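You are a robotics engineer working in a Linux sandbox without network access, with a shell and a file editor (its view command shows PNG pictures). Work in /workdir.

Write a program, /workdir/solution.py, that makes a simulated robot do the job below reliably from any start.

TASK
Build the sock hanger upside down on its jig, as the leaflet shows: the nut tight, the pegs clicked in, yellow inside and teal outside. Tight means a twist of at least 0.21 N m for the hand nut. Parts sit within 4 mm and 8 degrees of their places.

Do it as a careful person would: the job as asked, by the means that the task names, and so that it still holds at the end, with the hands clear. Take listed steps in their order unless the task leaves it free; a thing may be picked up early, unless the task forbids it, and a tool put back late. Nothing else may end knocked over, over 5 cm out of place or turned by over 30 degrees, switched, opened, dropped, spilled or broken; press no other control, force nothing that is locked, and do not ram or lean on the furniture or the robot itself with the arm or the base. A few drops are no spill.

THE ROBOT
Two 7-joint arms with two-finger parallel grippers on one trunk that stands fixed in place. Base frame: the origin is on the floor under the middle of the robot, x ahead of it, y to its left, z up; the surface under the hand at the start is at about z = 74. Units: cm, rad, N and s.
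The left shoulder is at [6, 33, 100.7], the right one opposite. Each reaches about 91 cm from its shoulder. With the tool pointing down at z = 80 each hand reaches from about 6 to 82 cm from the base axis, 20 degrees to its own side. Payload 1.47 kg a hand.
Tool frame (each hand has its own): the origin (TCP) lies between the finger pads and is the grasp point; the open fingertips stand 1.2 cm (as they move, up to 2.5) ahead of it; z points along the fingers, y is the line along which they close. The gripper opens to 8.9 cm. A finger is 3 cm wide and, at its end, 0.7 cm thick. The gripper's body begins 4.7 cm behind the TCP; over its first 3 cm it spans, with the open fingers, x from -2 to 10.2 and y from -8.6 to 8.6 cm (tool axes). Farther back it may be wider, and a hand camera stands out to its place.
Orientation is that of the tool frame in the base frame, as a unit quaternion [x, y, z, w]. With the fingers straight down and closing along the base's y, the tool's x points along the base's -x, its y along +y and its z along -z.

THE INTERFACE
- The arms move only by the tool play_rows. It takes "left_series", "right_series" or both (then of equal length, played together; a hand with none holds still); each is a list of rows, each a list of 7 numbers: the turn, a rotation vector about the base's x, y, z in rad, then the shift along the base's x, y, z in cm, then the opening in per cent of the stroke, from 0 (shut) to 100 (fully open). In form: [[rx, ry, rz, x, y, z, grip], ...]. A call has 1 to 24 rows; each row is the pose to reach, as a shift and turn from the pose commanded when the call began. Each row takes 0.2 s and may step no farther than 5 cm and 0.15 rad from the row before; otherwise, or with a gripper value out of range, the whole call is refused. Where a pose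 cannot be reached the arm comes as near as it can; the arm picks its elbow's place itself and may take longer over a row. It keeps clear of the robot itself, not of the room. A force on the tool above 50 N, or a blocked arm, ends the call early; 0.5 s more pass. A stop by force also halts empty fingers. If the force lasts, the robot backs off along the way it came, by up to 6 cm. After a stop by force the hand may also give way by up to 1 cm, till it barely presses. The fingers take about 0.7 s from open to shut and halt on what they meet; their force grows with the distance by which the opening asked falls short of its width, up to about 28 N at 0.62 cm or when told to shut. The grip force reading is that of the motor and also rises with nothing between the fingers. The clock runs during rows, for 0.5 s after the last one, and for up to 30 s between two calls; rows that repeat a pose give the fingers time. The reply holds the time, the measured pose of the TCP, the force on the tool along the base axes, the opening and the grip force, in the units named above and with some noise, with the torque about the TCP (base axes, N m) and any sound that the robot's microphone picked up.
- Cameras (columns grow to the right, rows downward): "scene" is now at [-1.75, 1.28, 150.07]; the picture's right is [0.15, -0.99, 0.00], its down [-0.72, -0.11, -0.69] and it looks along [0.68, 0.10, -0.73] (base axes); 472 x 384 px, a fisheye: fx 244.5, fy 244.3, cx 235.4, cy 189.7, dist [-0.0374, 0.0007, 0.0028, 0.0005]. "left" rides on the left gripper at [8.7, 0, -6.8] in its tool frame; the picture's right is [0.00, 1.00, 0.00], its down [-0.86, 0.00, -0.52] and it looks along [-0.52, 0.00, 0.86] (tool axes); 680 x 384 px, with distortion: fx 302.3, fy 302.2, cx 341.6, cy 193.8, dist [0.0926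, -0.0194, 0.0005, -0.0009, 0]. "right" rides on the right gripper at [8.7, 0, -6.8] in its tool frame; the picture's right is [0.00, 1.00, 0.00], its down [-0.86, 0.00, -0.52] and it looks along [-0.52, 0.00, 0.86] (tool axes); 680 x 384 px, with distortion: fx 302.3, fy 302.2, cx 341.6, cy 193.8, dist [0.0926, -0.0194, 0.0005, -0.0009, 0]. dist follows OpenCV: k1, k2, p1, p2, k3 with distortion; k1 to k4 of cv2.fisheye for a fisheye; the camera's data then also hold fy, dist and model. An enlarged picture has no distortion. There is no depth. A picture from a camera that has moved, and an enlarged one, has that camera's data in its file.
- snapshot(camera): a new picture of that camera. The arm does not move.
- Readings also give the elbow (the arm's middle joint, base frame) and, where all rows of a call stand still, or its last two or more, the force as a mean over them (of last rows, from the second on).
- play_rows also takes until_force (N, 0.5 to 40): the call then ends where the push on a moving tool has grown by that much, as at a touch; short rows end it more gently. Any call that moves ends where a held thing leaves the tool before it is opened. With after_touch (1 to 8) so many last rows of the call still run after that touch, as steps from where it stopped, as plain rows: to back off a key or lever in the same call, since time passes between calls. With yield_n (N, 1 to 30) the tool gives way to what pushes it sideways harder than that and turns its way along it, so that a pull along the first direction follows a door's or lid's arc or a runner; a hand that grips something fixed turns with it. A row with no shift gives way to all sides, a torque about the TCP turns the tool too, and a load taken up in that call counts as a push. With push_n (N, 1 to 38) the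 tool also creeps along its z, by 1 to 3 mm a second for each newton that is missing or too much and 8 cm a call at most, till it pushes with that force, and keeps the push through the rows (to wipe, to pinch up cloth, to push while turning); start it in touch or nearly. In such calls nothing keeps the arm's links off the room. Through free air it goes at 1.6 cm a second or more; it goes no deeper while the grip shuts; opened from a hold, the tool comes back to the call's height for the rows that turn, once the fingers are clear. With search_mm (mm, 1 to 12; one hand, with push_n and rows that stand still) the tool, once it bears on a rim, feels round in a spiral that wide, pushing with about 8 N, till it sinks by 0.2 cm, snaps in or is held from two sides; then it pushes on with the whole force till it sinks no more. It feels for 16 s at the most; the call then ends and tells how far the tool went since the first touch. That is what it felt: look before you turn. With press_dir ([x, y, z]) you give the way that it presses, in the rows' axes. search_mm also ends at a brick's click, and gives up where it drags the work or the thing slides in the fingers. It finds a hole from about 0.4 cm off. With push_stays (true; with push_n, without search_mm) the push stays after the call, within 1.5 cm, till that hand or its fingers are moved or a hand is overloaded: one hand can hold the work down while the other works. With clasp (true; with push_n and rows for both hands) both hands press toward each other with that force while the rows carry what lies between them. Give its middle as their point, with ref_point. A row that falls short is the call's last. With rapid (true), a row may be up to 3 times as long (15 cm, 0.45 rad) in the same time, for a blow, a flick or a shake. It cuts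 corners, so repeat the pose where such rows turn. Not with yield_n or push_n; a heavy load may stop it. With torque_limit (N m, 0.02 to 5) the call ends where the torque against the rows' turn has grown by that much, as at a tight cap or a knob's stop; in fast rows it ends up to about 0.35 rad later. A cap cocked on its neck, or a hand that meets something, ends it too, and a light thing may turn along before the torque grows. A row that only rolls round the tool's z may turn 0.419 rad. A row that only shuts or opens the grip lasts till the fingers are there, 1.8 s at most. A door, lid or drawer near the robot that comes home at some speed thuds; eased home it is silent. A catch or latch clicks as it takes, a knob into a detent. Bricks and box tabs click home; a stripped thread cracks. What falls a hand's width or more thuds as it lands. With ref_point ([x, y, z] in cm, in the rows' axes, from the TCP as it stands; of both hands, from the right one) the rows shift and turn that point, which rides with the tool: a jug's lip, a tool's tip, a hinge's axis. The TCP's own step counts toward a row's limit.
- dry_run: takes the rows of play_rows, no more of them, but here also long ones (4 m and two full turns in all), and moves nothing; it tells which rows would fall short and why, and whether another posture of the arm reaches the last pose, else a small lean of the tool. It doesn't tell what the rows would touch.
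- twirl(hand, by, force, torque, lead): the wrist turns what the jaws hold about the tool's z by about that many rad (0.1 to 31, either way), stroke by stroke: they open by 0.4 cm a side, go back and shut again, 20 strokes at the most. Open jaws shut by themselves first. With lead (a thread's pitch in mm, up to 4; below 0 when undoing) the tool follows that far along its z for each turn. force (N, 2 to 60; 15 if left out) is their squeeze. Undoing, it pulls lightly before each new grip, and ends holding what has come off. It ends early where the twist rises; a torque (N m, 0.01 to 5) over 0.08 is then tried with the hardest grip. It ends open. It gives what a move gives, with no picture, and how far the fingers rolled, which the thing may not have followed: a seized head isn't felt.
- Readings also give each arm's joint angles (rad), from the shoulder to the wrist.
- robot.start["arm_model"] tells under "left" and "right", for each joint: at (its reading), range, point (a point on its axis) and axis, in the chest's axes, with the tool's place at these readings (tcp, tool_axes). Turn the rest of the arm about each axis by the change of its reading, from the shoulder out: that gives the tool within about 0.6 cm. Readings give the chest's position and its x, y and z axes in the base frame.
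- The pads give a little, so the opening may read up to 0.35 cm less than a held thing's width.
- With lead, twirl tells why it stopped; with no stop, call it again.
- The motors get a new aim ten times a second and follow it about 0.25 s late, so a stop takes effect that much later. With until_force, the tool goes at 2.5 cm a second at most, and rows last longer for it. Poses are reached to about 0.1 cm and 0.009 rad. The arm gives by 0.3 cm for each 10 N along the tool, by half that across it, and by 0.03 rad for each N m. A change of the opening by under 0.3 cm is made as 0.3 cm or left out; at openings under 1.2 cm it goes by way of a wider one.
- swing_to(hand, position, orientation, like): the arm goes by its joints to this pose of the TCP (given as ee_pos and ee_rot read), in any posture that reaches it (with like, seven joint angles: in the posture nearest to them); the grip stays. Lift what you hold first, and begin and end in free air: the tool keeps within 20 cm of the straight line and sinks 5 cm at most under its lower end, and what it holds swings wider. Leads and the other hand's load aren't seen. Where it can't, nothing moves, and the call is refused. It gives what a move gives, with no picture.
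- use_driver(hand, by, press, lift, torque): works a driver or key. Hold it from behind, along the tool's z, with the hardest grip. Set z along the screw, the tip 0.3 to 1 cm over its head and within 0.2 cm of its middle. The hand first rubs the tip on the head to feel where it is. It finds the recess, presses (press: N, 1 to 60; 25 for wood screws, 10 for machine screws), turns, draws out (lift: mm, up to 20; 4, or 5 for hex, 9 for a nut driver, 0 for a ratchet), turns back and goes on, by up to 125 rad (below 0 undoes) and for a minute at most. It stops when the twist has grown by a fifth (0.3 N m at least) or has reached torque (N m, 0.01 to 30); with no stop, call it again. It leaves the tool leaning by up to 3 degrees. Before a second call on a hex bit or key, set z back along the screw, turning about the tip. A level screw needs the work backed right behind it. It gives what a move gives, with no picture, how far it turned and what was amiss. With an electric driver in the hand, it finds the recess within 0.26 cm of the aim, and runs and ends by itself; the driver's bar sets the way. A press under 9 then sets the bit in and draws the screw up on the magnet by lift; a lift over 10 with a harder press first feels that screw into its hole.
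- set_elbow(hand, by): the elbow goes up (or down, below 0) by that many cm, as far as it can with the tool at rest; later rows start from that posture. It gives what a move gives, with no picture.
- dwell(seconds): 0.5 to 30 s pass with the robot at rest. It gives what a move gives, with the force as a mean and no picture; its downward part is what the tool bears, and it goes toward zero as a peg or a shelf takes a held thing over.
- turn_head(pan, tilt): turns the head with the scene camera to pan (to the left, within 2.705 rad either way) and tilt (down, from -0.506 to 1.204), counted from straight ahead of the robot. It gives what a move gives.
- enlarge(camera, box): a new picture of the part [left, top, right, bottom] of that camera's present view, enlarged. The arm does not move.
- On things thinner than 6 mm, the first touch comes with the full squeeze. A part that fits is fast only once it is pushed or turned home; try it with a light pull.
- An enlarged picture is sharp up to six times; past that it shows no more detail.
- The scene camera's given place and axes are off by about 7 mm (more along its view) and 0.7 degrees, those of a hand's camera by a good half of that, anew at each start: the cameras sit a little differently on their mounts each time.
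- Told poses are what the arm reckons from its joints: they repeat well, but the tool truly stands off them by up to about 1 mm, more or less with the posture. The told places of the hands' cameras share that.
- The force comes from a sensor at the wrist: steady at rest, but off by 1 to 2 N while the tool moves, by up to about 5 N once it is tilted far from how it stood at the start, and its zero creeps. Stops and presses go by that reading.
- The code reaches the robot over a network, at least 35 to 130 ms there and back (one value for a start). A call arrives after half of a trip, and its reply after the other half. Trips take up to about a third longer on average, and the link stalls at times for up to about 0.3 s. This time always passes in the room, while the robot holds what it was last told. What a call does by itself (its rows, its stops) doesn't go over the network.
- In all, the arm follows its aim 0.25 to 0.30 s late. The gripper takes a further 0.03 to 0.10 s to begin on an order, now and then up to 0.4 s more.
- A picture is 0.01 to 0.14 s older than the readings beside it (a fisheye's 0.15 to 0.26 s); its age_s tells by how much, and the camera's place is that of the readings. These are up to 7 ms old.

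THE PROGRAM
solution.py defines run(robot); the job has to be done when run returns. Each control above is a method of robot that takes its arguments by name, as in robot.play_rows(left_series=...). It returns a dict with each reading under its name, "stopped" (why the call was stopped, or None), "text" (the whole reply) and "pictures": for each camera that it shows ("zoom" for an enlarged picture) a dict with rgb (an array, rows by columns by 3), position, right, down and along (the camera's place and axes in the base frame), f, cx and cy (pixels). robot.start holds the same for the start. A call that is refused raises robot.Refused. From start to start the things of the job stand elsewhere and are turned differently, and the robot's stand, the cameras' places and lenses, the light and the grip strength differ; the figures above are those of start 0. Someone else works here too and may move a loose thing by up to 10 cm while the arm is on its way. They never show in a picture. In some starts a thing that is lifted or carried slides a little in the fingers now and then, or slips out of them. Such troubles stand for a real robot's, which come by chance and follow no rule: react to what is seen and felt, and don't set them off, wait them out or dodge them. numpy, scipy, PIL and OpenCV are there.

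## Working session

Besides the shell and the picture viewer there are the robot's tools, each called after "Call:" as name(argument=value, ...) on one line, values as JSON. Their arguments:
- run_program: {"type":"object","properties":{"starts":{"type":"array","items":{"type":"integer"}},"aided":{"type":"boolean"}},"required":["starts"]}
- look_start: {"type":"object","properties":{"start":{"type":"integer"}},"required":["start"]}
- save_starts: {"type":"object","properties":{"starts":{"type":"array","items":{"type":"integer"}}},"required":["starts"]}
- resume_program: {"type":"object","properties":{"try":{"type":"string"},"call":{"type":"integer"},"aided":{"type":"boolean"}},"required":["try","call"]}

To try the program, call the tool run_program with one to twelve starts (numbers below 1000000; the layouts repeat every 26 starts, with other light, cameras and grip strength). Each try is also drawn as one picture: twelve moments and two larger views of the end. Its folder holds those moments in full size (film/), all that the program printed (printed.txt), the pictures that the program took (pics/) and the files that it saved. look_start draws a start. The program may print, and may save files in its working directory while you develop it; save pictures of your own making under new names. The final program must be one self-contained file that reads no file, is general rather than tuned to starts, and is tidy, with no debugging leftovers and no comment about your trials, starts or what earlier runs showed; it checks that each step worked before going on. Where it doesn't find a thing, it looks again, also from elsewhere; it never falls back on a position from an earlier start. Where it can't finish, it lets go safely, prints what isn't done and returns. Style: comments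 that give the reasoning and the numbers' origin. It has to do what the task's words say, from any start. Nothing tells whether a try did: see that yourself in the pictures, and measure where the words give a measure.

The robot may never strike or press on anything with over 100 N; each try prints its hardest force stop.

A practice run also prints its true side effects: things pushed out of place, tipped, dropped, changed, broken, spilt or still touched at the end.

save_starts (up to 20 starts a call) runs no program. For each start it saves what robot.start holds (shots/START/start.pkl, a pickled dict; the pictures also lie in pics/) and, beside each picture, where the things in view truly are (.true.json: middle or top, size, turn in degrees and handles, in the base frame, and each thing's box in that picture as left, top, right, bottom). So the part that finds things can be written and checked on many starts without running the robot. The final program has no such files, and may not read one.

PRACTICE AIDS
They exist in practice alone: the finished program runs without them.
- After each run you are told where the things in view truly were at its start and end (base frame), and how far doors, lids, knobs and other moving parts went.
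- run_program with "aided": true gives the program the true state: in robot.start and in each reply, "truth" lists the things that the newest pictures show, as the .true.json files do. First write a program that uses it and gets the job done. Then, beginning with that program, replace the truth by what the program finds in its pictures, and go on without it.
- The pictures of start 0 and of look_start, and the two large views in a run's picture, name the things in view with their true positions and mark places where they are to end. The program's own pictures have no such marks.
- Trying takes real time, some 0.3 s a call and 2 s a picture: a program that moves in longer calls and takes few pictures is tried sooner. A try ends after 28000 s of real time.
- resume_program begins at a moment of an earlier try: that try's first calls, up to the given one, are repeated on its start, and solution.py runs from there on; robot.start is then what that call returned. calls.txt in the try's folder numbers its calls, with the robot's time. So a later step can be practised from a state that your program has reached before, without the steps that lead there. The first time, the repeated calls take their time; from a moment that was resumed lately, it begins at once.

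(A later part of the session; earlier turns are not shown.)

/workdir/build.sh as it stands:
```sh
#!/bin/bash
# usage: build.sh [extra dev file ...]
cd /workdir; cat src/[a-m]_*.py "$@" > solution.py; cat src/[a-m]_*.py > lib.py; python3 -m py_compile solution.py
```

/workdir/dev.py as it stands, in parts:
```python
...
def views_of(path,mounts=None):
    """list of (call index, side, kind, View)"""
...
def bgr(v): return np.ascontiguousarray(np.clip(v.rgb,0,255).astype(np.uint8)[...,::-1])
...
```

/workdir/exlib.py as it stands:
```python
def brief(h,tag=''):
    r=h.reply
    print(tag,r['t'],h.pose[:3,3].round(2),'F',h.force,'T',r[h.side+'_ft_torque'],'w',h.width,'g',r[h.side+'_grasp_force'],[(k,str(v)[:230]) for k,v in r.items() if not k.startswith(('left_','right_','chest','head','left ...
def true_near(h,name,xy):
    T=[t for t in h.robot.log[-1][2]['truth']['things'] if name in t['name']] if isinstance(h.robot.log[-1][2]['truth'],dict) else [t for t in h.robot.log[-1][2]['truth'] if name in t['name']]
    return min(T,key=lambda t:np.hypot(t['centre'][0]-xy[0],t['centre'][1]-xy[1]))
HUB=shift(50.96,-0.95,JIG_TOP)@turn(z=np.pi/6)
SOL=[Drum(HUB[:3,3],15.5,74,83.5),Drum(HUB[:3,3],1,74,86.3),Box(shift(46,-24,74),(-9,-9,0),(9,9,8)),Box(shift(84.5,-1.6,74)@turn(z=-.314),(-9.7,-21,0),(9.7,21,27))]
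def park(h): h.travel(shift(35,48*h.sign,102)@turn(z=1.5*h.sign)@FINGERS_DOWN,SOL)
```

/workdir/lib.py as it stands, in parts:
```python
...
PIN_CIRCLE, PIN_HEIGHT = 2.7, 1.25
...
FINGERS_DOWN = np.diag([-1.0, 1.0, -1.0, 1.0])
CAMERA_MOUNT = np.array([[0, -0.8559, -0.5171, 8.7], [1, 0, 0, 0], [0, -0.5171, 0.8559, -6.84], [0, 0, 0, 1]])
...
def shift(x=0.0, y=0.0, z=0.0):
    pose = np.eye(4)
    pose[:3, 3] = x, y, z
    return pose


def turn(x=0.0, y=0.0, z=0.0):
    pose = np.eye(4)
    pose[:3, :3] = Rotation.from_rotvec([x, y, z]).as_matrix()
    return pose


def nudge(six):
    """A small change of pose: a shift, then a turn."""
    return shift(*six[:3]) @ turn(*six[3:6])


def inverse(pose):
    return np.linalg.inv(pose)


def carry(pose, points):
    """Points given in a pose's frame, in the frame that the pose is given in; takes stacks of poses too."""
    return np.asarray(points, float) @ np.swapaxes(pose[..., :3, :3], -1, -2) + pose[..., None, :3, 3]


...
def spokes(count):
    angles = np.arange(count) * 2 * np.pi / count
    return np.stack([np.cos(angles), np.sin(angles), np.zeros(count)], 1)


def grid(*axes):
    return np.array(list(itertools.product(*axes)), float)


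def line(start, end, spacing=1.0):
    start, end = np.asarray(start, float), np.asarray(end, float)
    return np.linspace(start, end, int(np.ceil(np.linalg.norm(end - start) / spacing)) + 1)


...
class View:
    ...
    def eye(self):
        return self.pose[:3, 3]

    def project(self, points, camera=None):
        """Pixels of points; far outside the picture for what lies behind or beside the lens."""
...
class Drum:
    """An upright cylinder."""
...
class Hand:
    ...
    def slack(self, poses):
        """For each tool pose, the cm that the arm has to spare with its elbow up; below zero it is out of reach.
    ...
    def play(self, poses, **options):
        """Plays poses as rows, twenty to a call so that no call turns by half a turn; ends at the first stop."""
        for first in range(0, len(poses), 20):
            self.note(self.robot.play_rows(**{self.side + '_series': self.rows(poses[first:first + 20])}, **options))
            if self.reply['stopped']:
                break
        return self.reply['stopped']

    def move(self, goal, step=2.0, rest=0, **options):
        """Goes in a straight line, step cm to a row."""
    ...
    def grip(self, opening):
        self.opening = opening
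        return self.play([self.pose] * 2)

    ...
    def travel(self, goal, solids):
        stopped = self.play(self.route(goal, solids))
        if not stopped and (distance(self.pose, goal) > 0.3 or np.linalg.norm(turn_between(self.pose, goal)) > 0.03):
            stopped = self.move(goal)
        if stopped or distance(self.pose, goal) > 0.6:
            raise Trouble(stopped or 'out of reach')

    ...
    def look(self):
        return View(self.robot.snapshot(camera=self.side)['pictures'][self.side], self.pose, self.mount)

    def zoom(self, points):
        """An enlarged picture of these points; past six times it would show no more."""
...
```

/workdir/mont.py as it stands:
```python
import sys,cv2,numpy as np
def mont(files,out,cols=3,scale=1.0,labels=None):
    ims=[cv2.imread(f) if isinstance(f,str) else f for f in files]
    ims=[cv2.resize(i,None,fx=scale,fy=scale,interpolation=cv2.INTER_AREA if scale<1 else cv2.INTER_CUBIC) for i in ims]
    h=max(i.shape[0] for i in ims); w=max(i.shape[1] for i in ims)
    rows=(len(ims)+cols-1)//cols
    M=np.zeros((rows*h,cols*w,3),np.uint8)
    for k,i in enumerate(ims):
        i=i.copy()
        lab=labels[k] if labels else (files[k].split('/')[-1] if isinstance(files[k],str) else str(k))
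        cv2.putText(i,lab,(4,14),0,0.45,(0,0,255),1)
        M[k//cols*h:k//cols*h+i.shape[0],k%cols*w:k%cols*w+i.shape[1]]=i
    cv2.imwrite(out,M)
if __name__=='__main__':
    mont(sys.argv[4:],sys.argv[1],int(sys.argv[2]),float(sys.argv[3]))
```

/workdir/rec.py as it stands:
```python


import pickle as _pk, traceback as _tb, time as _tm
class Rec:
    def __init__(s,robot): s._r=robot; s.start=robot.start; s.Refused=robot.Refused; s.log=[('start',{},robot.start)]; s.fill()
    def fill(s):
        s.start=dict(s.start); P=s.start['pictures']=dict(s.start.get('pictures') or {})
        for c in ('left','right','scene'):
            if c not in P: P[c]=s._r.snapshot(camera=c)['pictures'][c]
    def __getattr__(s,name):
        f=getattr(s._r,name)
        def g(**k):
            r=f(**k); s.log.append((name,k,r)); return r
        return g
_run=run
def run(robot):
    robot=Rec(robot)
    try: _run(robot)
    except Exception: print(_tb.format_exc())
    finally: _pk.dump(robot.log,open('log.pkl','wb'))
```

Call:
resume_program(try="012_start0", call=137, aided=true)

```text
start 0: the program ran to its end; ended at 305 s after 63 calls; force stops 0; side effects: none; picture: runs/013_start0/film.png
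truly, at the start (base frame, cm): hanger arm middle [38.6, 21.5, 74.7], turned 85.0 degrees; hanger arm middle [47.0, 23.8, 74.7], turned -94.0 degrees; hanger arm middle [70.8, 32.1, 74.7], turned 86.0 degrees; hanger arm middle [52.3, 34.4, 74.7], turned 106.0 degrees; hanger arm middle [63.0, 35.4, 74.7], turned 103.0 degrees; hanger arm middle [58.3, 20.6, 74.7], turned 142.0 degrees; locking disc middle [80.6, -34.9, 74.8], turned 52.0 degrees; hand nut middle [63.2, -19.8, 74.7], turned -114.0 degrees; yellow swivel peg middle [42.6, -17.7, 78.3], turned -110.0 degrees; yellow swivel peg middle [41.0, -21.9, 78.3], turned -110.0 degrees; yellow swivel peg middle [39.5, -26.1, 78.3], turned -110.0 degrees; yellow swivel peg middle [46.5, -19.1, 78.3], turned -110.0 degrees; yellow swivel peg middle [45.0, -23.3, 78.3], turned -110.0 degrees; yellow swivel peg middle [43.4, -27.6, 78.3], turned -110.0 degrees; teal swivel peg middle [50.5, -20.6, 78.3], turned -110.0 degrees; teal swivel peg middle [48.9, -24.8, 78.3], turned -110.0 degrees
truly, at the end (base frame, cm): hanger arm middle [58.7, 3.3, 82.4], turned 30.0 degrees; hanger arm middle [51.0, 7.9, 82.4], turned 90.0 degrees; hanger arm middle [58.4, -5.6, 82.4], turned -31.0 degrees; hanger arm middle [43.2, -5.2, 82.4], turned -150.0 degrees; hanger arm middle [50.8, -9.8, 82.4], turned -90.0 degrees; hanger arm middle [43.4, 3.6, 82.4], turned 150.0 degrees; locking disc middle [50.9, -1.0, 83.9], turned 86.0 degrees; hand nut middle [50.9, -1.0, 85.4], turned -83.0 degrees; yellow swivel peg middle [42.6, -17.7, 78.3], turned -110.0 degrees; yellow swivel peg middle [41.0, -21.9, 78.3], turned -110.0 degrees; yellow swivel peg middle [39.5, -26.1, 78.3], turned -110.0 degrees; yellow swivel peg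 middle [46.5, -19.1, 78.3], turned -110.0 degrees; yellow swivel peg middle [43.4, -27.6, 78.3], turned -110.0 degrees; teal swivel peg middle [50.5, -20.6, 78.3], turned -110.0 degrees; teal swivel peg middle [48.9, -24.8, 78.3], turned -110.0 degrees; teal swivel peg middle [47.4, -29.0, 78.3], turned -110.0 degrees
[[ 0.    1.   -0.   50.96]
 [ 0.85 -0.   -0.52 14.06]
 [-0.52  0.   -0.85 84.98]
 [ 0.    0.    0.    1.  ]] 13.39730151696063 [2.06933448]
hold 195.6 [50.93 14.04 84.97] F [ 0.11 -0.46  0.73] T [0.15, 0.03, -0.02] w 1.21 g 27.5 []
spin 3.121305264309153 [ 1.456  0.571 -0.997  1.796  0.538  1.077 -0.335]
stroke 0 1.52 197.5 [50.92 -0.97 88.75] F [ 0.6 -1.1 -0.8] T [-0.11, -0.01, 0.02] w 3.23 g 27.4 []
   L [0.0, -0.3, 0.9] 1.04
[(' nut', [50.9, -1.0, 86.5], -166.0, 0)]
stroke 1 3.81 206.8 [50.95 -0.95 88.64] F [-0.5 -0.1 -0.3] T [-0.01, 0.0, 0.03] w 3.23 g 27.6 []
   L [0.5, -0.9, 1.6] 1.052
stroke 2 3.80 216.1 [50.93 -1.   88.52] F [-0.4 -0.4 -0.1] T [0.03, 0.01, 0.01] w 3.28 g 28.2 []
   L [0.3, -0.9, 1.2] 1.051
stroke 3 3.80 225.9 [50.98 -0.92 88.38] F [-1.2  0.   0. ] T [-0.04, 0.03, 0.03] w 3.28 g 27.9 []
   L [1.2, -0.5, 1.3] 1.047
[(' nut', [51.0, -1.0, 86.2], -98.0, 0)]
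stroke 4 3.80 235.0 [50.97 -1.01 88.28] F [-0.2 -1.2  0.5] T [-0.04, -0.02, 0.01] w 3.28 g 27.8 []
   L [0.4, 0.3, 1.1] 1.049
stroke 5 3.80 244.2 [50.91 -0.96 88.15] F [ 0.6 -0.1  1.4] T [-0.04, 0.01, 0.04] w 3.28 g 27.7 []
   L [0.1, -0.5, 1.6] 1.049
stroke 6 3.80 253.9 [50.88 -0.91 87.99] F [-0.1 -0.1 -0.3] T [-0.02, 0.02, 0.01] w 3.32 g 27.9 []
   L [0.3, -0.4, 1.2] 1.054
[(' nut', [51.0, -1.0, 85.8], -31.0, 0)]
stroke 7 3.80 263.2 [50.91 -0.92 87.94] F [-0.5 -0.3  0.1] T [0.02, -0.03, 0.02] w 3.32 g 27.4 []
   L [0.5, -1.1, 1.5] 1.049
stroke 8 3.80 273.1 [50.89 -0.93 87.78] F [-1.4 -0.5  3.2] T [-0.04, 0.12, 0.03] w 3.32 g 27.9 []
   L [0.9, -0.4, 0.9] 1.056
stroke 9 3.80 281.7 [50.91 -0.91 87.72] F [-1.4  0.9  2.4] T [-0.02, -0.13, 0.04] w 3.32 g 28.1 []
   L [0.7, -0.3, 1.0] 1.049
[(' nut', [50.9, -0.9, 85.5], 36.0, 0)]
stroke 10 1.90 289.5 [50.9  -1.05 87.65] F [0.7 0.4 0. ] T [-0.02, -0.04, -0.19] w 3.28 g 27.3 [('stopped in row 6 (right hand)', 'the torque grew by the amount asked; the commanded pose is now the measured one')]
   L [-0.6, -0.2, 2.1] -0.675
[(' nut', [50.9, -1.0, 85.4], -75.0, 0)]
3.438 [0.01, 0.02, 0.22] [-0.64 -1.39  2.47] 3.28 [1.1, 0.8, 1.2] None
3.36 [-0.03, 0.02, 0.34] [-3.02 -2.09  3.55] 3.28 [2.2, 1.1, 1.0] None
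[(' nut', [51.0, -0.9, 85.4], -83.0, 0)]
[(' nut', [50.9, -1.0, 85.4], -83.0, 0)]
```

```bash
cd /workdir && tail -2 runs/013_start0/calls.txt; cat >> exlib.py <<'EOF'
def things(h,*names):
    T=h.robot.log[-1][2]['truth']; T=T['things'] if isinstance(T,dict) else T
    return [(t['name'][-4:],t['centre'],t['yaw'],t['tilt']) for t in T if any(w in t['name'] for w in names)]
EOF
cat > ex5.py <<'EOF'
def run(robot):
    L,R=Hand(robot,'left'),Hand(robot,'right'); h=R
    H=shift(50.92,-1.0,81.7)@turn(z=np.pi/6)
    S=SOL+[Drum(H[:3,3],15.5,74,90)]
    pegs=[(42.6,-17.7),(41,-21.9),(39.5,-26.1),(46.5,-19.1)]
    for k,(x,y) in enumerate(pegs):
        off=[(0,0),(0,0),(.15,0),(0,.3)][k]
        part=shift(x,y,74.7)@turn(z=np.radians(70))
        g=shift(z=7.3-2.2)@FINGERS_DOWN@shift(z=-2.5)
        h.opening=2.6; h.load=np.zeros((0,3))
        h.travel(part@g@shift(z=-4.5),S); h.look(); h.zoom(carry(part,grid([-2,2],[-2,2],[0,7.3])))
        h.move(part@g,step=1.5); h.grip(0); brief(h,'grip')
        h.move(shift(z=1.5)@h.pose,step=.3); brief(h,'pull'); h.move(shift(z=9)@h.pose); h.load=carry(inverse(g),[[0,0,0],[0,0,2]])
        seat=H@turn(z=[3,4,5,0][k]*np.pi/3)@shift(PIN_CIRCLE+5.8,0,1.4)@turn(z=[0,0,np.pi,0][k])
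        hover=shift(z=.8)@seat@shift(*off)@g
        h.travel(shift(z=8)@hover,S); h.move(hover); h.look(); h.zoom(carry(seat,grid([-1.5,1.5],[-1.5,1.5],[0,3])));  print(true_near(h,'peg',h.pose[:3,3]),seat[:3,3].round(2))
        h.move(shift(z=-2)@hover,step=.2,until_force=3); brief(h,'down'); print('tip over face',h.pose[2,3]-(seat@g)[2,3])
        h.zoom(carry(seat,grid([-1.5,1.5],[-1.5,1.5],[0,3])))
        if k==0:
            for j in range(10):
                h.move(shift(z=-.15)@h.pose,rest=2); brief(h,' step'); print(true_near(h,'peg',h.pose[:3,3])['foot_top_z'])
                if h.force[2]>36: break
        else:
            h.play([h.pose]*2,push_n=[0,20,30,30][k],search_mm=4); brief(h,'search')
        print('tip over face',h.pose[2,3]-(seat@g)[2,3])
        h.zoom(carry(seat,grid([-1.5,1.5],[-1.5,1.5],[0,3]))); 
        h.move(shift(z=1.5)@h.pose,step=.1,until_force=h.force[2]+4); brief(h,'tug');print('tip over face',h.pose[2,3]-(seat@g)[2,3])
        h.grip(2.6); h.move(shift(z=5)@h.pose); h.look(); print(true_near(h,'peg',h.pose[:3,3]))
EOF
./build.sh exlib.py ex5.py rec.py
```

```text
199 303.2 s play_rows
200 305.2 s play_rows
```

Call:
resume_program(try="013_start0", call=200, aided=true)

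```text
start 0: the program ran to its end; ended at 469 s after 95 calls; force stops 0; side effects: none; picture: runs/014_start0/film.png
truly, at the start (base frame, cm): hanger arm middle [38.6, 21.5, 74.7], turned 85.0 degrees; hanger arm middle [47.0, 23.8, 74.7], turned -94.0 degrees; hanger arm middle [70.8, 32.1, 74.7], turned 86.0 degrees; hanger arm middle [52.3, 34.4, 74.7], turned 106.0 degrees; hanger arm middle [63.0, 35.4, 74.7], turned 103.0 degrees; hanger arm middle [58.3, 20.6, 74.7], turned 142.0 degrees; locking disc middle [80.6, -34.9, 74.8], turned 52.0 degrees; hand nut middle [63.2, -19.8, 74.7], turned -114.0 degrees; yellow swivel peg middle [42.6, -17.7, 78.3], turned -110.0 degrees; yellow swivel peg middle [41.0, -21.9, 78.3], turned -110.0 degrees; yellow swivel peg middle [39.5, -26.1, 78.3], turned -110.0 degrees; yellow swivel peg middle [46.5, -19.1, 78.3], turned -110.0 degrees; yellow swivel peg middle [45.0, -23.3, 78.3], turned -110.0 degrees; yellow swivel peg middle [43.4, -27.6, 78.3], turned -110.0 degrees; teal swivel peg middle [50.5, -20.6, 78.3], turned -110.0 degrees; teal swivel peg middle [48.9, -24.8, 78.3], turned -110.0 degrees
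truly, at the end (base frame, cm): hanger arm middle [58.8, 3.4, 82.4], turned 30.0 degrees; hanger arm middle [51.1, 7.9, 82.4], turned 91.0 degrees; hanger arm middle [58.6, -5.5, 82.4], turned -31.0 degrees; hanger arm middle [43.4, -5.3, 82.4], turned -149.0 degrees; hanger arm middle [51.0, -9.7, 82.4], turned -90.0 degrees; hanger arm middle [43.4, 3.5, 82.4], turned 151.0 degrees; locking disc middle [51.1, -0.9, 83.9], turned 87.0 degrees; hand nut middle [51.1, -0.9, 85.4], turned -82.0 degrees; yellow swivel peg middle [45.5, -4.2, 84.0], turned -7.0 degrees; yellow swivel peg middle [51.0, -9.4, 85.9], turned 92.0 degrees; yellow swivel peg middle [58.4, -5.4, 85.9], turned -28.0 degrees; yellow swivel peg middle [56.2, 7.1, 82.3], turned -150.0 degrees; yellow swivel peg middle [43.4, -27.6, 78.3], turned -110.0 degrees; teal swivel peg middle [47.4, -29.0, 78.3], turned -110.0 degrees; hanger hub middle [51.1, -0.9, 80.7], turned -92.0 degrees; leaflet middle [84.5, -1.6, 87.3], turned -108.0 degrees
85.9], 'size': [1.8, 1.2, 7.3], 'yaw': 90.0, 'tilt': 2, 'foot_top_z': [82.2, 89.6]}
grip 396.9 [ 39.49 -26.08  82.34] F [ 0.15  0.12 -0.23] T [-0.02, 0.0, 0.0] w 1.21 g 28.1 []
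pull 398.6 [ 39.47 -26.12  83.88] F [-0.2 -0.1 -0.4] T [0.01, -0.03, 0.0] w 1.21 g 27.9 []
{'name': 'yellow swivel peg', 'centre': [58.2, -5.2, 87.4], 'size': [1.8, 1.2, 7.3], 'yaw': -30.0, 'tilt': 0, 'foot_top_z': [83.8, 91.1]} [58.28 -5.25 83.1 ]
down 407.8 [58.16 -5.17 90.7 ] F [0.5 0.  0. ] T [0.03, 0.04, 0.0] w 1.21 g 28.1 [('stopped in row 6 (right hand)', "the force on the tool changed by as much as was asked; the commanded pose now lies on the row's line, as far along as the tool got")]
tip over face 0.0
search 417.0 [57.97 -5.47 89.82] F [-0.78 -0.26  9.09] T [-0.09, 0.02, 0.03] w 1.21 g 28.6 [('the right tool went since the first touch', '[-0.21, -0.32, -0.9]'), ('heard', 'snap'), ('stopped in row 2 (right hand)', 'it sank and bears again, or is held from two sides; the commanded pose is now the measured one')]
tip over face -0.8800000000000097
tug 420.9 [58.01 -5.48 91.32] F [ 0.1  0.1 -1.9] T [-0.04, -0.03, 0.0] w 1.21 g 27.9 []
tip over face 0.6199999999999903
{'name': 'yellow swivel peg', 'centre': [58.2, -5.6, 85.9], 'size': [1.8, 1.2, 7.3], 'yaw': -29.0, 'tilt': 3, 'foot_top_z': [82.2, 89.6]}
grip 431.6 [ 46.46 -19.13  82.32] F [0.12 0.16 0.  ] T [-0.03, 0.05, 0.0] w 1.21 g 27.7 []
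pull 433.3 [ 46.46 -19.08  83.74] F [ 0.   0.2 -0.2] T [-0.04, 0.01, 0.0] w 1.21 g 28.1 []
{'name': 'yellow swivel peg', 'centre': [58.2, 3.5, 87.3], 'size': [1.8, 1.2, 7.3], 'yaw': -150.0, 'tilt': 0, 'foot_top_z': [83.6, 91.0]} [58.28  3.25 83.1 ]
down 450.6 [58.13  3.48 90.7 ] F [0.2 0.2 0.5] T [-0.02, -0.01, 0.0] w 1.21 g 27.8 [('stopped in row 5 (right hand)', "the force on the tool changed by as much as was asked; the commanded pose now lies on the row's line, as far along as the tool got")]
tip over face 0.0
search 462.0 [57.96  4.17 89.81] F [-0.14 -0.37  8.04] T [-0.07, 0.02, 0.0] w 1.21 g 28.3 [('the right tool went since the first touch', '[-0.19, 0.67, -0.9]'), ('stopped in row 2 (right hand)', 'it sank and bears again, or is held from two sides; the commanded pose is now the measured one')]
tip over face -0.8900000000000006
tug 465.8 [57.91  4.15 91.23] F [ 0.1  0.2 -0.4] T [-0.04, 0.0, 0.0] w 1.21 g 27.9 []
tip over face 0.5300000000000011
{'name': 'yellow swivel peg', 'centre': [56.2, 7.1, 82.3], 'size': [1.8, 1.2, 7.3], 'yaw': -150.0, 'tilt': 90, 'foot_top_z': [81.7, 82.9]}
```

```bash
cd /workdir && cut -c1-330 runs/014_start0/printed.txt | sed 's/the commanded pose now.*//' ; python3 mont.py my/m.png 4 0.56 $(ls runs/014_start0/pics/*.png | tail -28 | head -21)
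```

```text
grip 316.4 [ 42.6  -17.7   82.33] F [-0.2  -0.08  0.02] T [-0.01, -0.02, 0.01] w 1.21 g 27.9 []
pull 318.1 [ 42.59 -17.71  83.86] F [-0.3  0.   0. ] T [0.0, -0.04, 0.01] w 1.21 g 27.6 []
{'name': 'yellow swivel peg', 'centre': [43.6, -5.3, 87.5], 'size': [1.8, 1.2, 7.3], 'yaw': 30.0, 'tilt': 0, 'foot_top_z': [83.9, 91.2]} [43.56 -5.25 83.1 ]
down 329.8 [43.5  -5.25 90.72] F [-0.2 -0.1  0.8] T [-0.02, -0.01, 0.0] w 1.21 g 28.2 [('stopped in row 7 (right hand)', "the force on the tool changed by as much as was asked; 
tip over face 0.01999999999999602
 step 331.2 [43.52 -5.23 90.72] F [-0.27 -0.04  2.5 ] T [-0.04, -0.05, 0.0] w 1.21 g 28.2 []
[83.1, 90.4]
 step 332.5 [43.54 -5.22 90.72] F [-1.69 -1.12  6.48] T [-0.14, 0.09, 0.0] w 1.21 g 28.0 []
[83.1, 90.4]
 step 333.8 [43.54 -5.21 90.71] F [-2.5  -1.66  8.48] T [-0.15, 0.12, 0.0] w 1.21 g 27.7 []
[83.1, 90.4]
 step 335.0 [43.61 -5.16 90.74] F [-3.37 -2.22 12.09] T [-0.19, 0.17, 0.0] w 1.21 g 28.0 []
[83.1, 90.4]
 step 336.3 [43.61 -5.14 90.74] F [-3.32 -2.85 13.83] T [-0.22, 0.19, 0.0] w 1.21 g 28.2 []
[83.1, 90.4]
 step 337.6 [43.63 -5.15 90.74] F [-4.36 -2.61 17.25] T [-0.21, 0.26, 0.0] w 1.21 g 27.4 []
[83.1, 90.4]
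 step 338.9 [43.7  -5.11 90.71] F [-3.66 -2.81 18.47] T [-0.21, 0.19, 0.0] w 1.21 g 27.6 []
[83.1, 90.4]
 step 340.2 [43.76 -5.08 90.71] F [-3.85 -2.78 21.63] T [-0.23, 0.24, 0.0] w 1.21 g 27.7 []
[83.1, 90.4]
 step 341.4 [43.79 -5.05 90.71] F [-3.28 -2.92 23.14] T [-0.26, 0.17, 0.0] w 1.21 g 27.9 []
[83.1, 90.4]
 step 342.7 [43.89 -4.98 90.66] F [-2.48 -2.62 25.48] T [-0.25, 0.19, 0.0] w 1.21 g 28.6 []
[83.0, 90.4]
tip over face -0.04000000000000625
tug 346.6 [43.53 -5.23 90.68] F [ 0.  -0.3  0.3] T [-0.02, -0.05, 0.0] w 1.21 g 28.4 []
tip over face -0.01999999999999602
{'name': 'yellow swivel peg', 'centre': [45.4, -4.5, 84.0], 'size': [1.8, 1.2, 7.3], 'yaw': -32.0, 'tilt': 90, 'foot_top_z': [83.1, 85.0]}
grip 358.3 [ 41.03 -21.91  82.32] F [ 0.18  0.09 -0.18] T [0.0, -0.02, 0.01] w 1.21 g 27.9 []
pull 360.0 [ 41.02 -21.9   83.83] F [-0.2 -0.2 -0.3] T [0.03, -0.02, 0.0] w 1.21 g 28.1 []
{'name': 'yellow swivel peg', 'centre': [50.9, -9.5, 87.5], 'size': [1.8, 1.2, 7.3], 'yaw': 90.0, 'tilt': 0, 'foot_top_z': [83.9, 91.2]} [50.92 -9.5  83.1 ]
down 372.8 [50.9  -9.53 90.71] F [ 0.2 -0.2  0.1] T [0.0, 0.02, 0.01] w 1.21 g 28.1 [('stopped in row 7 (right hand)', "the force on the tool changed by as much as was asked; 
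tip over face 0.009999999999990905
search 379.9 [50.61 -9.36 89.81] F [-0.71 -0.75  8.36] T [-0.02, 0.03, 0.02] w 1.21 g 27.7 [('the right tool went since the first touch', '[-0.37, 0.16, -0.89]'), ('heard', 'snap'), ('stopped in row 2 (right hand)', 'it sank and bears again, or is held from two sides; the commanded pose is now the measured one')]
tip over face -0.8900000000000006
tug 383.8 [50.61 -9.35 91.27] F [-0.1  0.2 -2. ] T [-0.08, -0.02, 0.0] w 1.21 g 28.0 []
tip over face 0.5699999999999932
{'name': 'yellow swivel peg', 'centre': [50.6, -9.5, 85.9], 'size': [1.8, 1.2, 7.3], 'yaw': 90.0, 'tilt': 2, 'foot_top_z': [82.2, 89.6]}
grip 396.9 [ 39.49 -26.08  82.34] F [ 0.15  0.12 -0.23] T [-0.02, 0.0, 0.0] w 1.21 g 28.1 []
pull 398.6 [ 39.47 -26.12  83.88] F [-0.2 -0.1 -0.4] T [0.01, -0.03, 0.0] w 1.21 g 27.9 []
{'name': 'yellow swivel peg', 'centre': [58.2, -5.2, 87.4], 'size': [1.8, 1.2, 7.3], 'yaw': -30.0, 'tilt': 0, 'foot_top_z': [83.8, 91.1]} [58.28 -5.25 83.1 ]
down 407.8 [58.16 -5.17 90.7 ] F [0.5 0.  0. ] T [0.03, 0.04, 0.0] w 1.21 g 28.1 [('stopped in row 6 (right hand)', "the force on the tool changed by as much as was asked; 
tip over face 0.0
search 417.0 [57.97 -5.47 89.82] F [-0.78 -0.26  9.09] T [-0.09, 0.02, 0.03] w 1.21 g 28.6 [('the right tool went since the first touch', '[-0.21, -0.32, -0.9]'), ('heard', 'snap'), ('stopped in row 2 (right hand)', 'it sank and bears again, or is held from two sides; the commanded pose is now the measured one')]
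tip over face -0.8800000000000097
tug 420.9 [58.01 -5.48 91.32] F [ 0.1  0.1 -1.9] T [-0.04, -0.03, 0.0] w 1.21 g 27.9 []
tip over face 0.6199999999999903
{'name': 'yellow swivel peg', 'centre': [58.2, -5.6, 85.9], 'size': [1.8, 1.2, 7.3], 'yaw': -29.0, 'tilt': 3, 'foot_top_z': [82.2, 89.6]}
grip 431.6 [ 46.46 -19.13  82.32] F [0.12 0.16 0.  ] T [-0.03, 0.05, 0.0] w 1.21 g 27.7 []
pull 433.3 [ 46.46 -19.08  83.74] F [ 0.   0.2 -0.2] T [-0.04, 0.01, 0.0] w 1.21 g 28.1 []
{'name': 'yellow swivel peg', 'centre': [58.2, 3.5, 87.3], 'size': [1.8, 1.2, 7.3], 'yaw': -150.0, 'tilt': 0, 'foot_top_z': [83.6, 91.0]} [58.28  3.25 83.1 ]
down 450.6 [58.13  3.48 90.7 ] F [0.2 0.2 0.5] T [-0.02, -0.01, 0.0] w 1.21 g 27.8 [('stopped in row 5 (right hand)', "the force on the tool changed by as much as was asked; 
tip over face 0.0
search 462.0 [57.96  4.17 89.81] F [-0.14 -0.37  8.04] T [-0.07, 0.02, 0.0] w 1.21 g 28.3 [('the right tool went since the first touch', '[-0.19, 0.67, -0.9]'), ('stopped in row 2 (right hand)', 'it sank and bears again, or is held from two sides; the commanded pose is now the measured one')]
tip over face -0.8900000000000006
tug 465.8 [57.91  4.15 91.23] F [ 0.1  0.2 -0.4] T [-0.04, 0.0, 0.0] w 1.21 g 27.9 []
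tip over face 0.5300000000000011
{'name': 'yellow swivel peg', 'centre': [56.2, 7.1, 82.3], 'size': [1.8, 1.2, 7.3], 'yaw': -150.0, 'tilt': 90, 'foot_top_z': [81.7, 82.9]}
```

View /workdir/my/m.png

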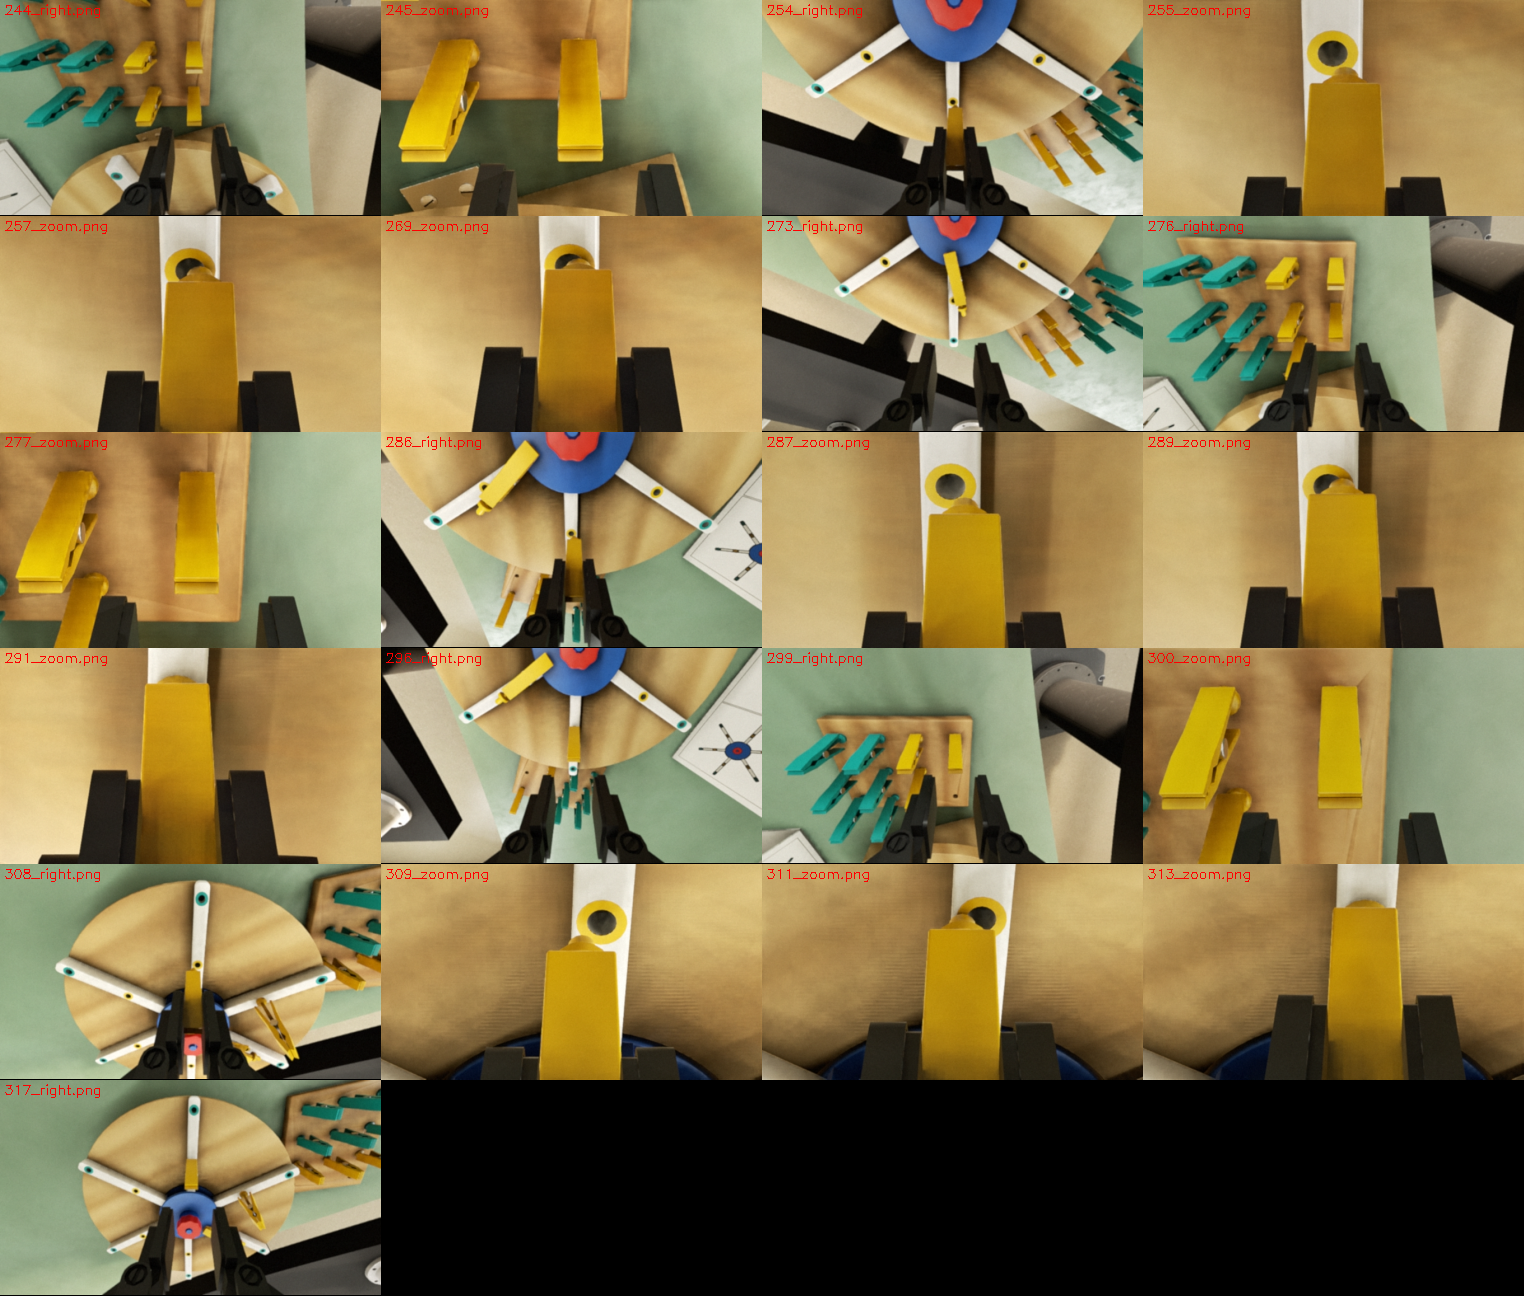

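```bash
cd /workdir && tail -1 runs/014_start0/calls.txt; cat > ex6.py <<'EOF'
def run(robot):
    L,R=Hand(robot,'left'),Hand(robot,'right'); h=R
    S=SOL+[Drum(HUB[:3,3],15.5,74,90)]
    P=np.array([56.2,7.1,82.9])
    for yaw,tilt in ((-1.05,.54),(-1.05,0),(.52+np.pi,.54),(.52+np.pi,0)):
        cam=shift(*P)@turn(z=yaw)@FINGERS_DOWN@turn(y=tilt)@shift(z=-20 if tilt else -11)@(shift(-8.7,0,0) if False else np.eye(4))
        if tilt: cam=shift(*P)@turn(z=yaw)@FINGERS_DOWN@turn(z=-np.pi/2)@turn(z=np.pi)@shift(z=-22)@inverse(CAMERA_MOUNT)
        print(cam.round(2),h.slack(cam))
        try: h.travel(cam,S)
        except Trouble as e: print(e); continue
        h.look(); print(true_near(h,'peg',P)); h.zoom(P+4.2*spokes(8))
    park(R)
EOF
./build.sh exlib.py ex6.py rec.py; python3 mont.py my/m2.png 4 0.56 $(for s in 1 2 3 4 5 6 7 8 9 10 11 12 13 14 15 16 17 18 19 20 21 22 23 24; do echo shots/$s/pics/000_left.png; done)
```

```text
295 468.7 s snapshot
```

View /workdir/my/m2.png

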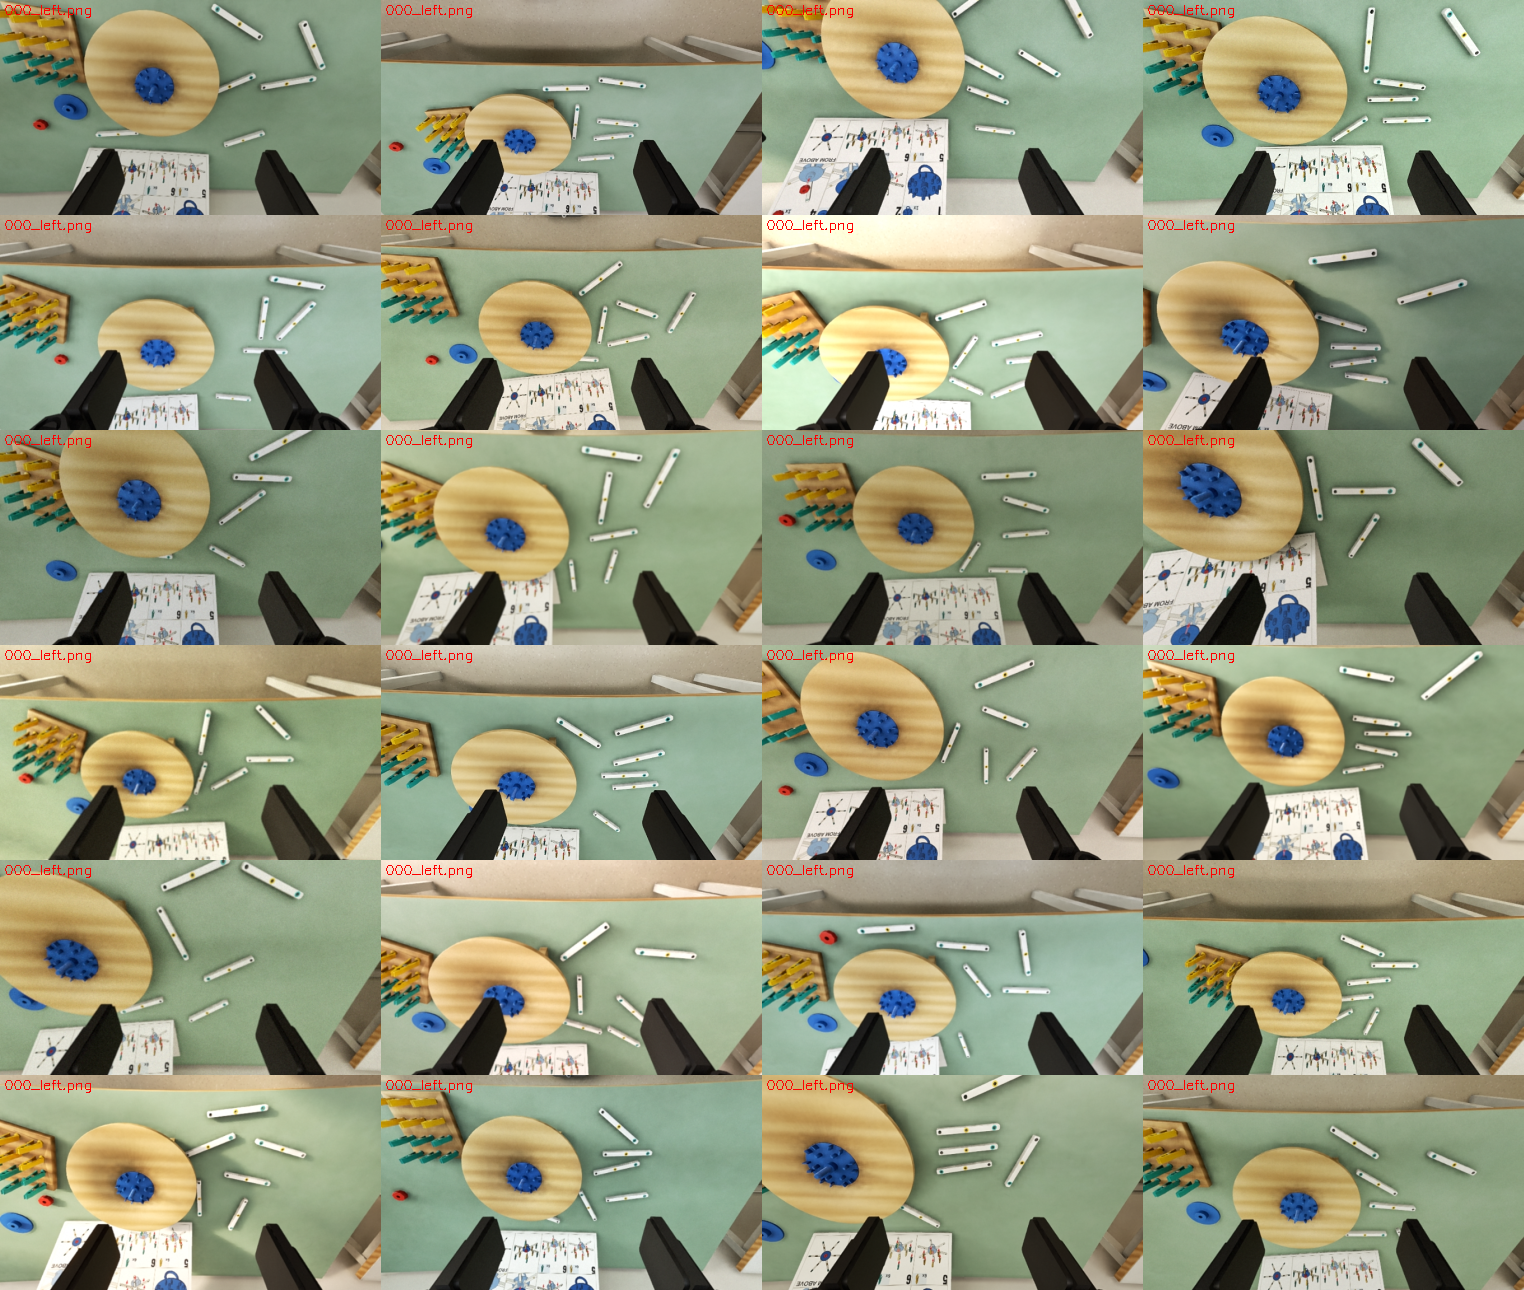

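```bash
cd /workdir && cat > ex6.py <<'EOF'
def run(robot):
    L,R=Hand(robot,'left'),Hand(robot,'right'); h=R
    S=SOL+[Drum(HUB[:3,3],15.5,74,90)]
    for P,yaws in ((np.array([56.2,7.1,82.9]),(-1.05,2.09)),(np.array([45.5,-4.2,84.5]),(1.45,))):
      for yaw in yaws:
        cam=shift(*P)@turn(z=yaw)@FINGERS_DOWN@shift(-7,0,-11.5)
        try: h.travel(cam,S)
        except Trouble as e: print(e); continue
        h.look(); print(true_near(h,'peg',P)); h.zoom(carry(cam,grid([5.5,8.5],[-4.2,4.2],[11.5])))
    park(R)
EOF
./build.sh exlib.py ex6.py rec.py
```

```text
(no output)
```

Call:
resume_program(try="014_start0", call=295, aided=true)

```text
start 0: the program ran to its end; ended at 489 s after 14 calls; force stops 0; side effects: none; picture: runs/015_start0/film.png
truly, at the start (base frame, cm): hanger arm middle [38.6, 21.5, 74.7], turned 85.0 degrees; hanger arm middle [47.0, 23.8, 74.7], turned -94.0 degrees; hanger arm middle [70.8, 32.1, 74.7], turned 86.0 degrees; hanger arm middle [52.3, 34.4, 74.7], turned 106.0 degrees; hanger arm middle [63.0, 35.4, 74.7], turned 103.0 degrees; hanger arm middle [58.3, 20.6, 74.7], turned 142.0 degrees; locking disc middle [80.6, -34.9, 74.8], turned 52.0 degrees; hand nut middle [63.2, -19.8, 74.7], turned -114.0 degrees; yellow swivel peg middle [42.6, -17.7, 78.3], turned -110.0 degrees; yellow swivel peg middle [41.0, -21.9, 78.3], turned -110.0 degrees; yellow swivel peg middle [39.5, -26.1, 78.3], turned -110.0 degrees; yellow swivel peg middle [46.5, -19.1, 78.3], turned -110.0 degrees; yellow swivel peg middle [45.0, -23.3, 78.3], turned -110.0 degrees; yellow swivel peg middle [43.4, -27.6, 78.3], turned -110.0 degrees; teal swivel peg middle [50.5, -20.6, 78.3], turned -110.0 degrees;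 teal swivel peg middle [48.9, -24.8, 78.3], turned -110.0 degrees
truly, at the end (base frame, cm): hanger arm middle [58.8, 3.4, 82.4], turned 30.0 degrees; hanger arm middle [51.1, 7.9, 82.4], turned 91.0 degrees; hanger arm middle [58.6, -5.5, 82.4], turned -31.0 degrees; hanger arm middle [43.4, -5.3, 82.4], turned -149.0 degrees; hanger arm middle [51.0, -9.7, 82.4], turned -90.0 degrees; hanger arm middle [43.4, 3.5, 82.4], turned 151.0 degrees; locking disc middle [51.1, -0.9, 83.9], turned 87.0 degrees; hand nut middle [51.1, -0.9, 85.4], turned -82.0 degrees; yellow swivel peg middle [45.5, -4.2, 84.0], turned -7.0 degrees; yellow swivel peg middle [51.0, -9.4, 85.9], turned 92.0 degrees; yellow swivel peg middle [58.4, -5.4, 85.9], turned -28.0 degrees; yellow swivel peg middle [56.2, 7.1, 82.3], turned -150.0 degrees; yellow swivel peg middle [43.4, -27.6, 78.3], turned -110.0 degrees; teal swivel peg middle [47.4, -29.0, 78.3], turned -110.0 degrees; peg holder middle [46.9, -24.0, 74.8], turned -110.0 degrees
{'name': 'yellow swivel peg', 'centre': [56.2, 7.1, 82.3], 'size': [1.8, 1.2, 7.3], 'yaw': -150.0, 'tilt': 90, 'foot_top_z': [81.7, 82.9]}
{'name': 'yellow swivel peg', 'centre': [56.2, 7.1, 82.3], 'size': [1.8, 1.2, 7.3], 'yaw': -150.0, 'tilt': 90, 'foot_top_z': [81.7, 82.9]}
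{'name': 'yellow swivel peg', 'centre': [45.5, -4.2, 84.0], 'size': [1.8, 1.2, 7.3], 'yaw': -7.0, 'tilt': 89, 'foot_top_z': [83.1, 85.0]}
```

```bash
cd /workdir && cat > t.py <<'EOF'
from dev import *
L,V=views_of('runs/015_start0/log.pkl',{'right':CAMERA_MOUNT@nudge([0.015,0.274,0.557,0.003,-0.007,-0.002])})
ims=[]
for i,s,k,v in V:
    if k!='zoom': continue
    if len(ims)<2:
        P=shift(56.2,7.1,82.3)@turn(z=np.radians(-60))
        for zz in (0,):
            u,w=np.meshgrid(np.arange(-1.5,1.5,.008),np.arange(-4.5,4.5,.008),indexing='ij')
            pts=carry(P,np.stack([u,w,0*u+zz],-1).reshape(-1,3)).reshape(*u.shape,3)
            im=cv2.remap(bgr(v),v.project(pts).astype(np.float32),None,cv2.INTER_CUBIC)
            for t in range(10): cv2.line(im,(int(t/.008),0),(int(t/.008),20),(0,0,255),1)
            for t in range(4): cv2.line(im,(0,int(t/.008)),(20,int(t/.008)),(0,0,255),1)
            ims.append(im)
    else: ims.append(bgr(v))
mont(ims,'my/m.png',1)
EOF
python3 t.py
```

```text
(no output)
```

View /workdir/my/m.png

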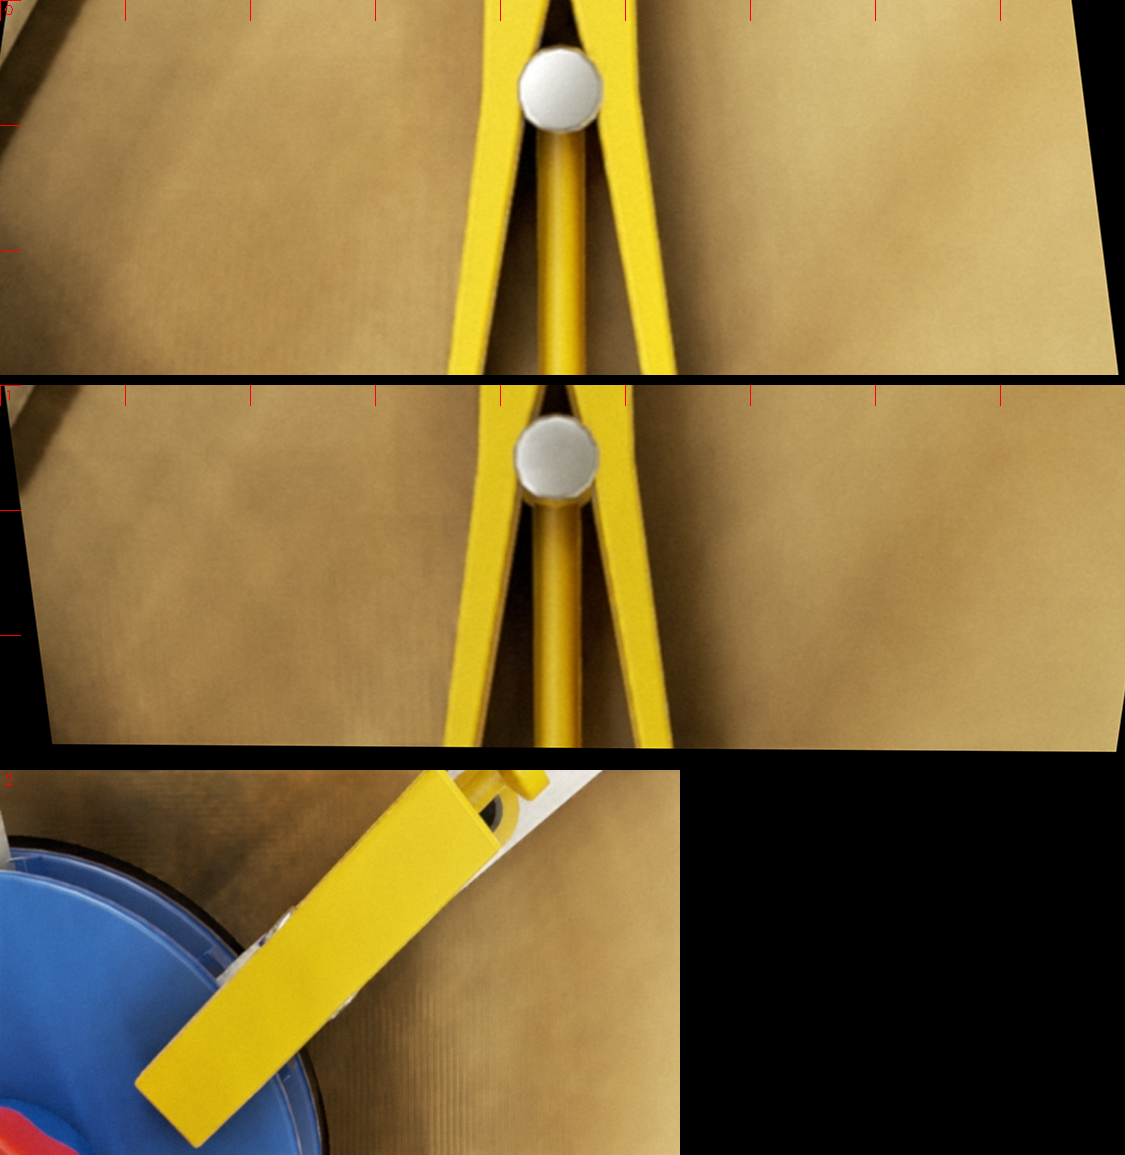

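```bash
cd /workdir && cat > t.py <<'EOF'
from dev import *
L,V=views_of('runs/015_start0/log.pkl',{'right':CAMERA_MOUNT@nudge([0.015,0.274,0.557,0.003,-0.007,-0.002])})
ims=[]
for i,s,k,v in V[:4]:
        P=shift(56.2,7.1,82.3)@turn(z=np.radians(30))
        u,w=np.meshgrid(np.arange(-1.25,1.25,.008),np.arange(-4.5,4.5,.008),indexing='ij')
        pts=carry(P,np.stack([u,w,0*u+.3],-1).reshape(-1,3)).reshape(*u.shape,3)
        im=cv2.remap(bgr(v),v.project(pts).astype(np.float32),None,cv2.INTER_CUBIC)
        for t in np.arange(0,9,.5): cv2.line(im,(int(t/.008),0),(int(t/.008),20 if t%1==0 else 10),(0,0,255),1)
        for t in np.arange(0,3,.5): cv2.line(im,(0,int((t+.25)/.008)),(20,int((t+.25)/.008)),(0,0,255),1)
        ims.append(im)
mont(ims,'my/m.png',1)
EOF
python3 t.py
```

```text
(no output)
```

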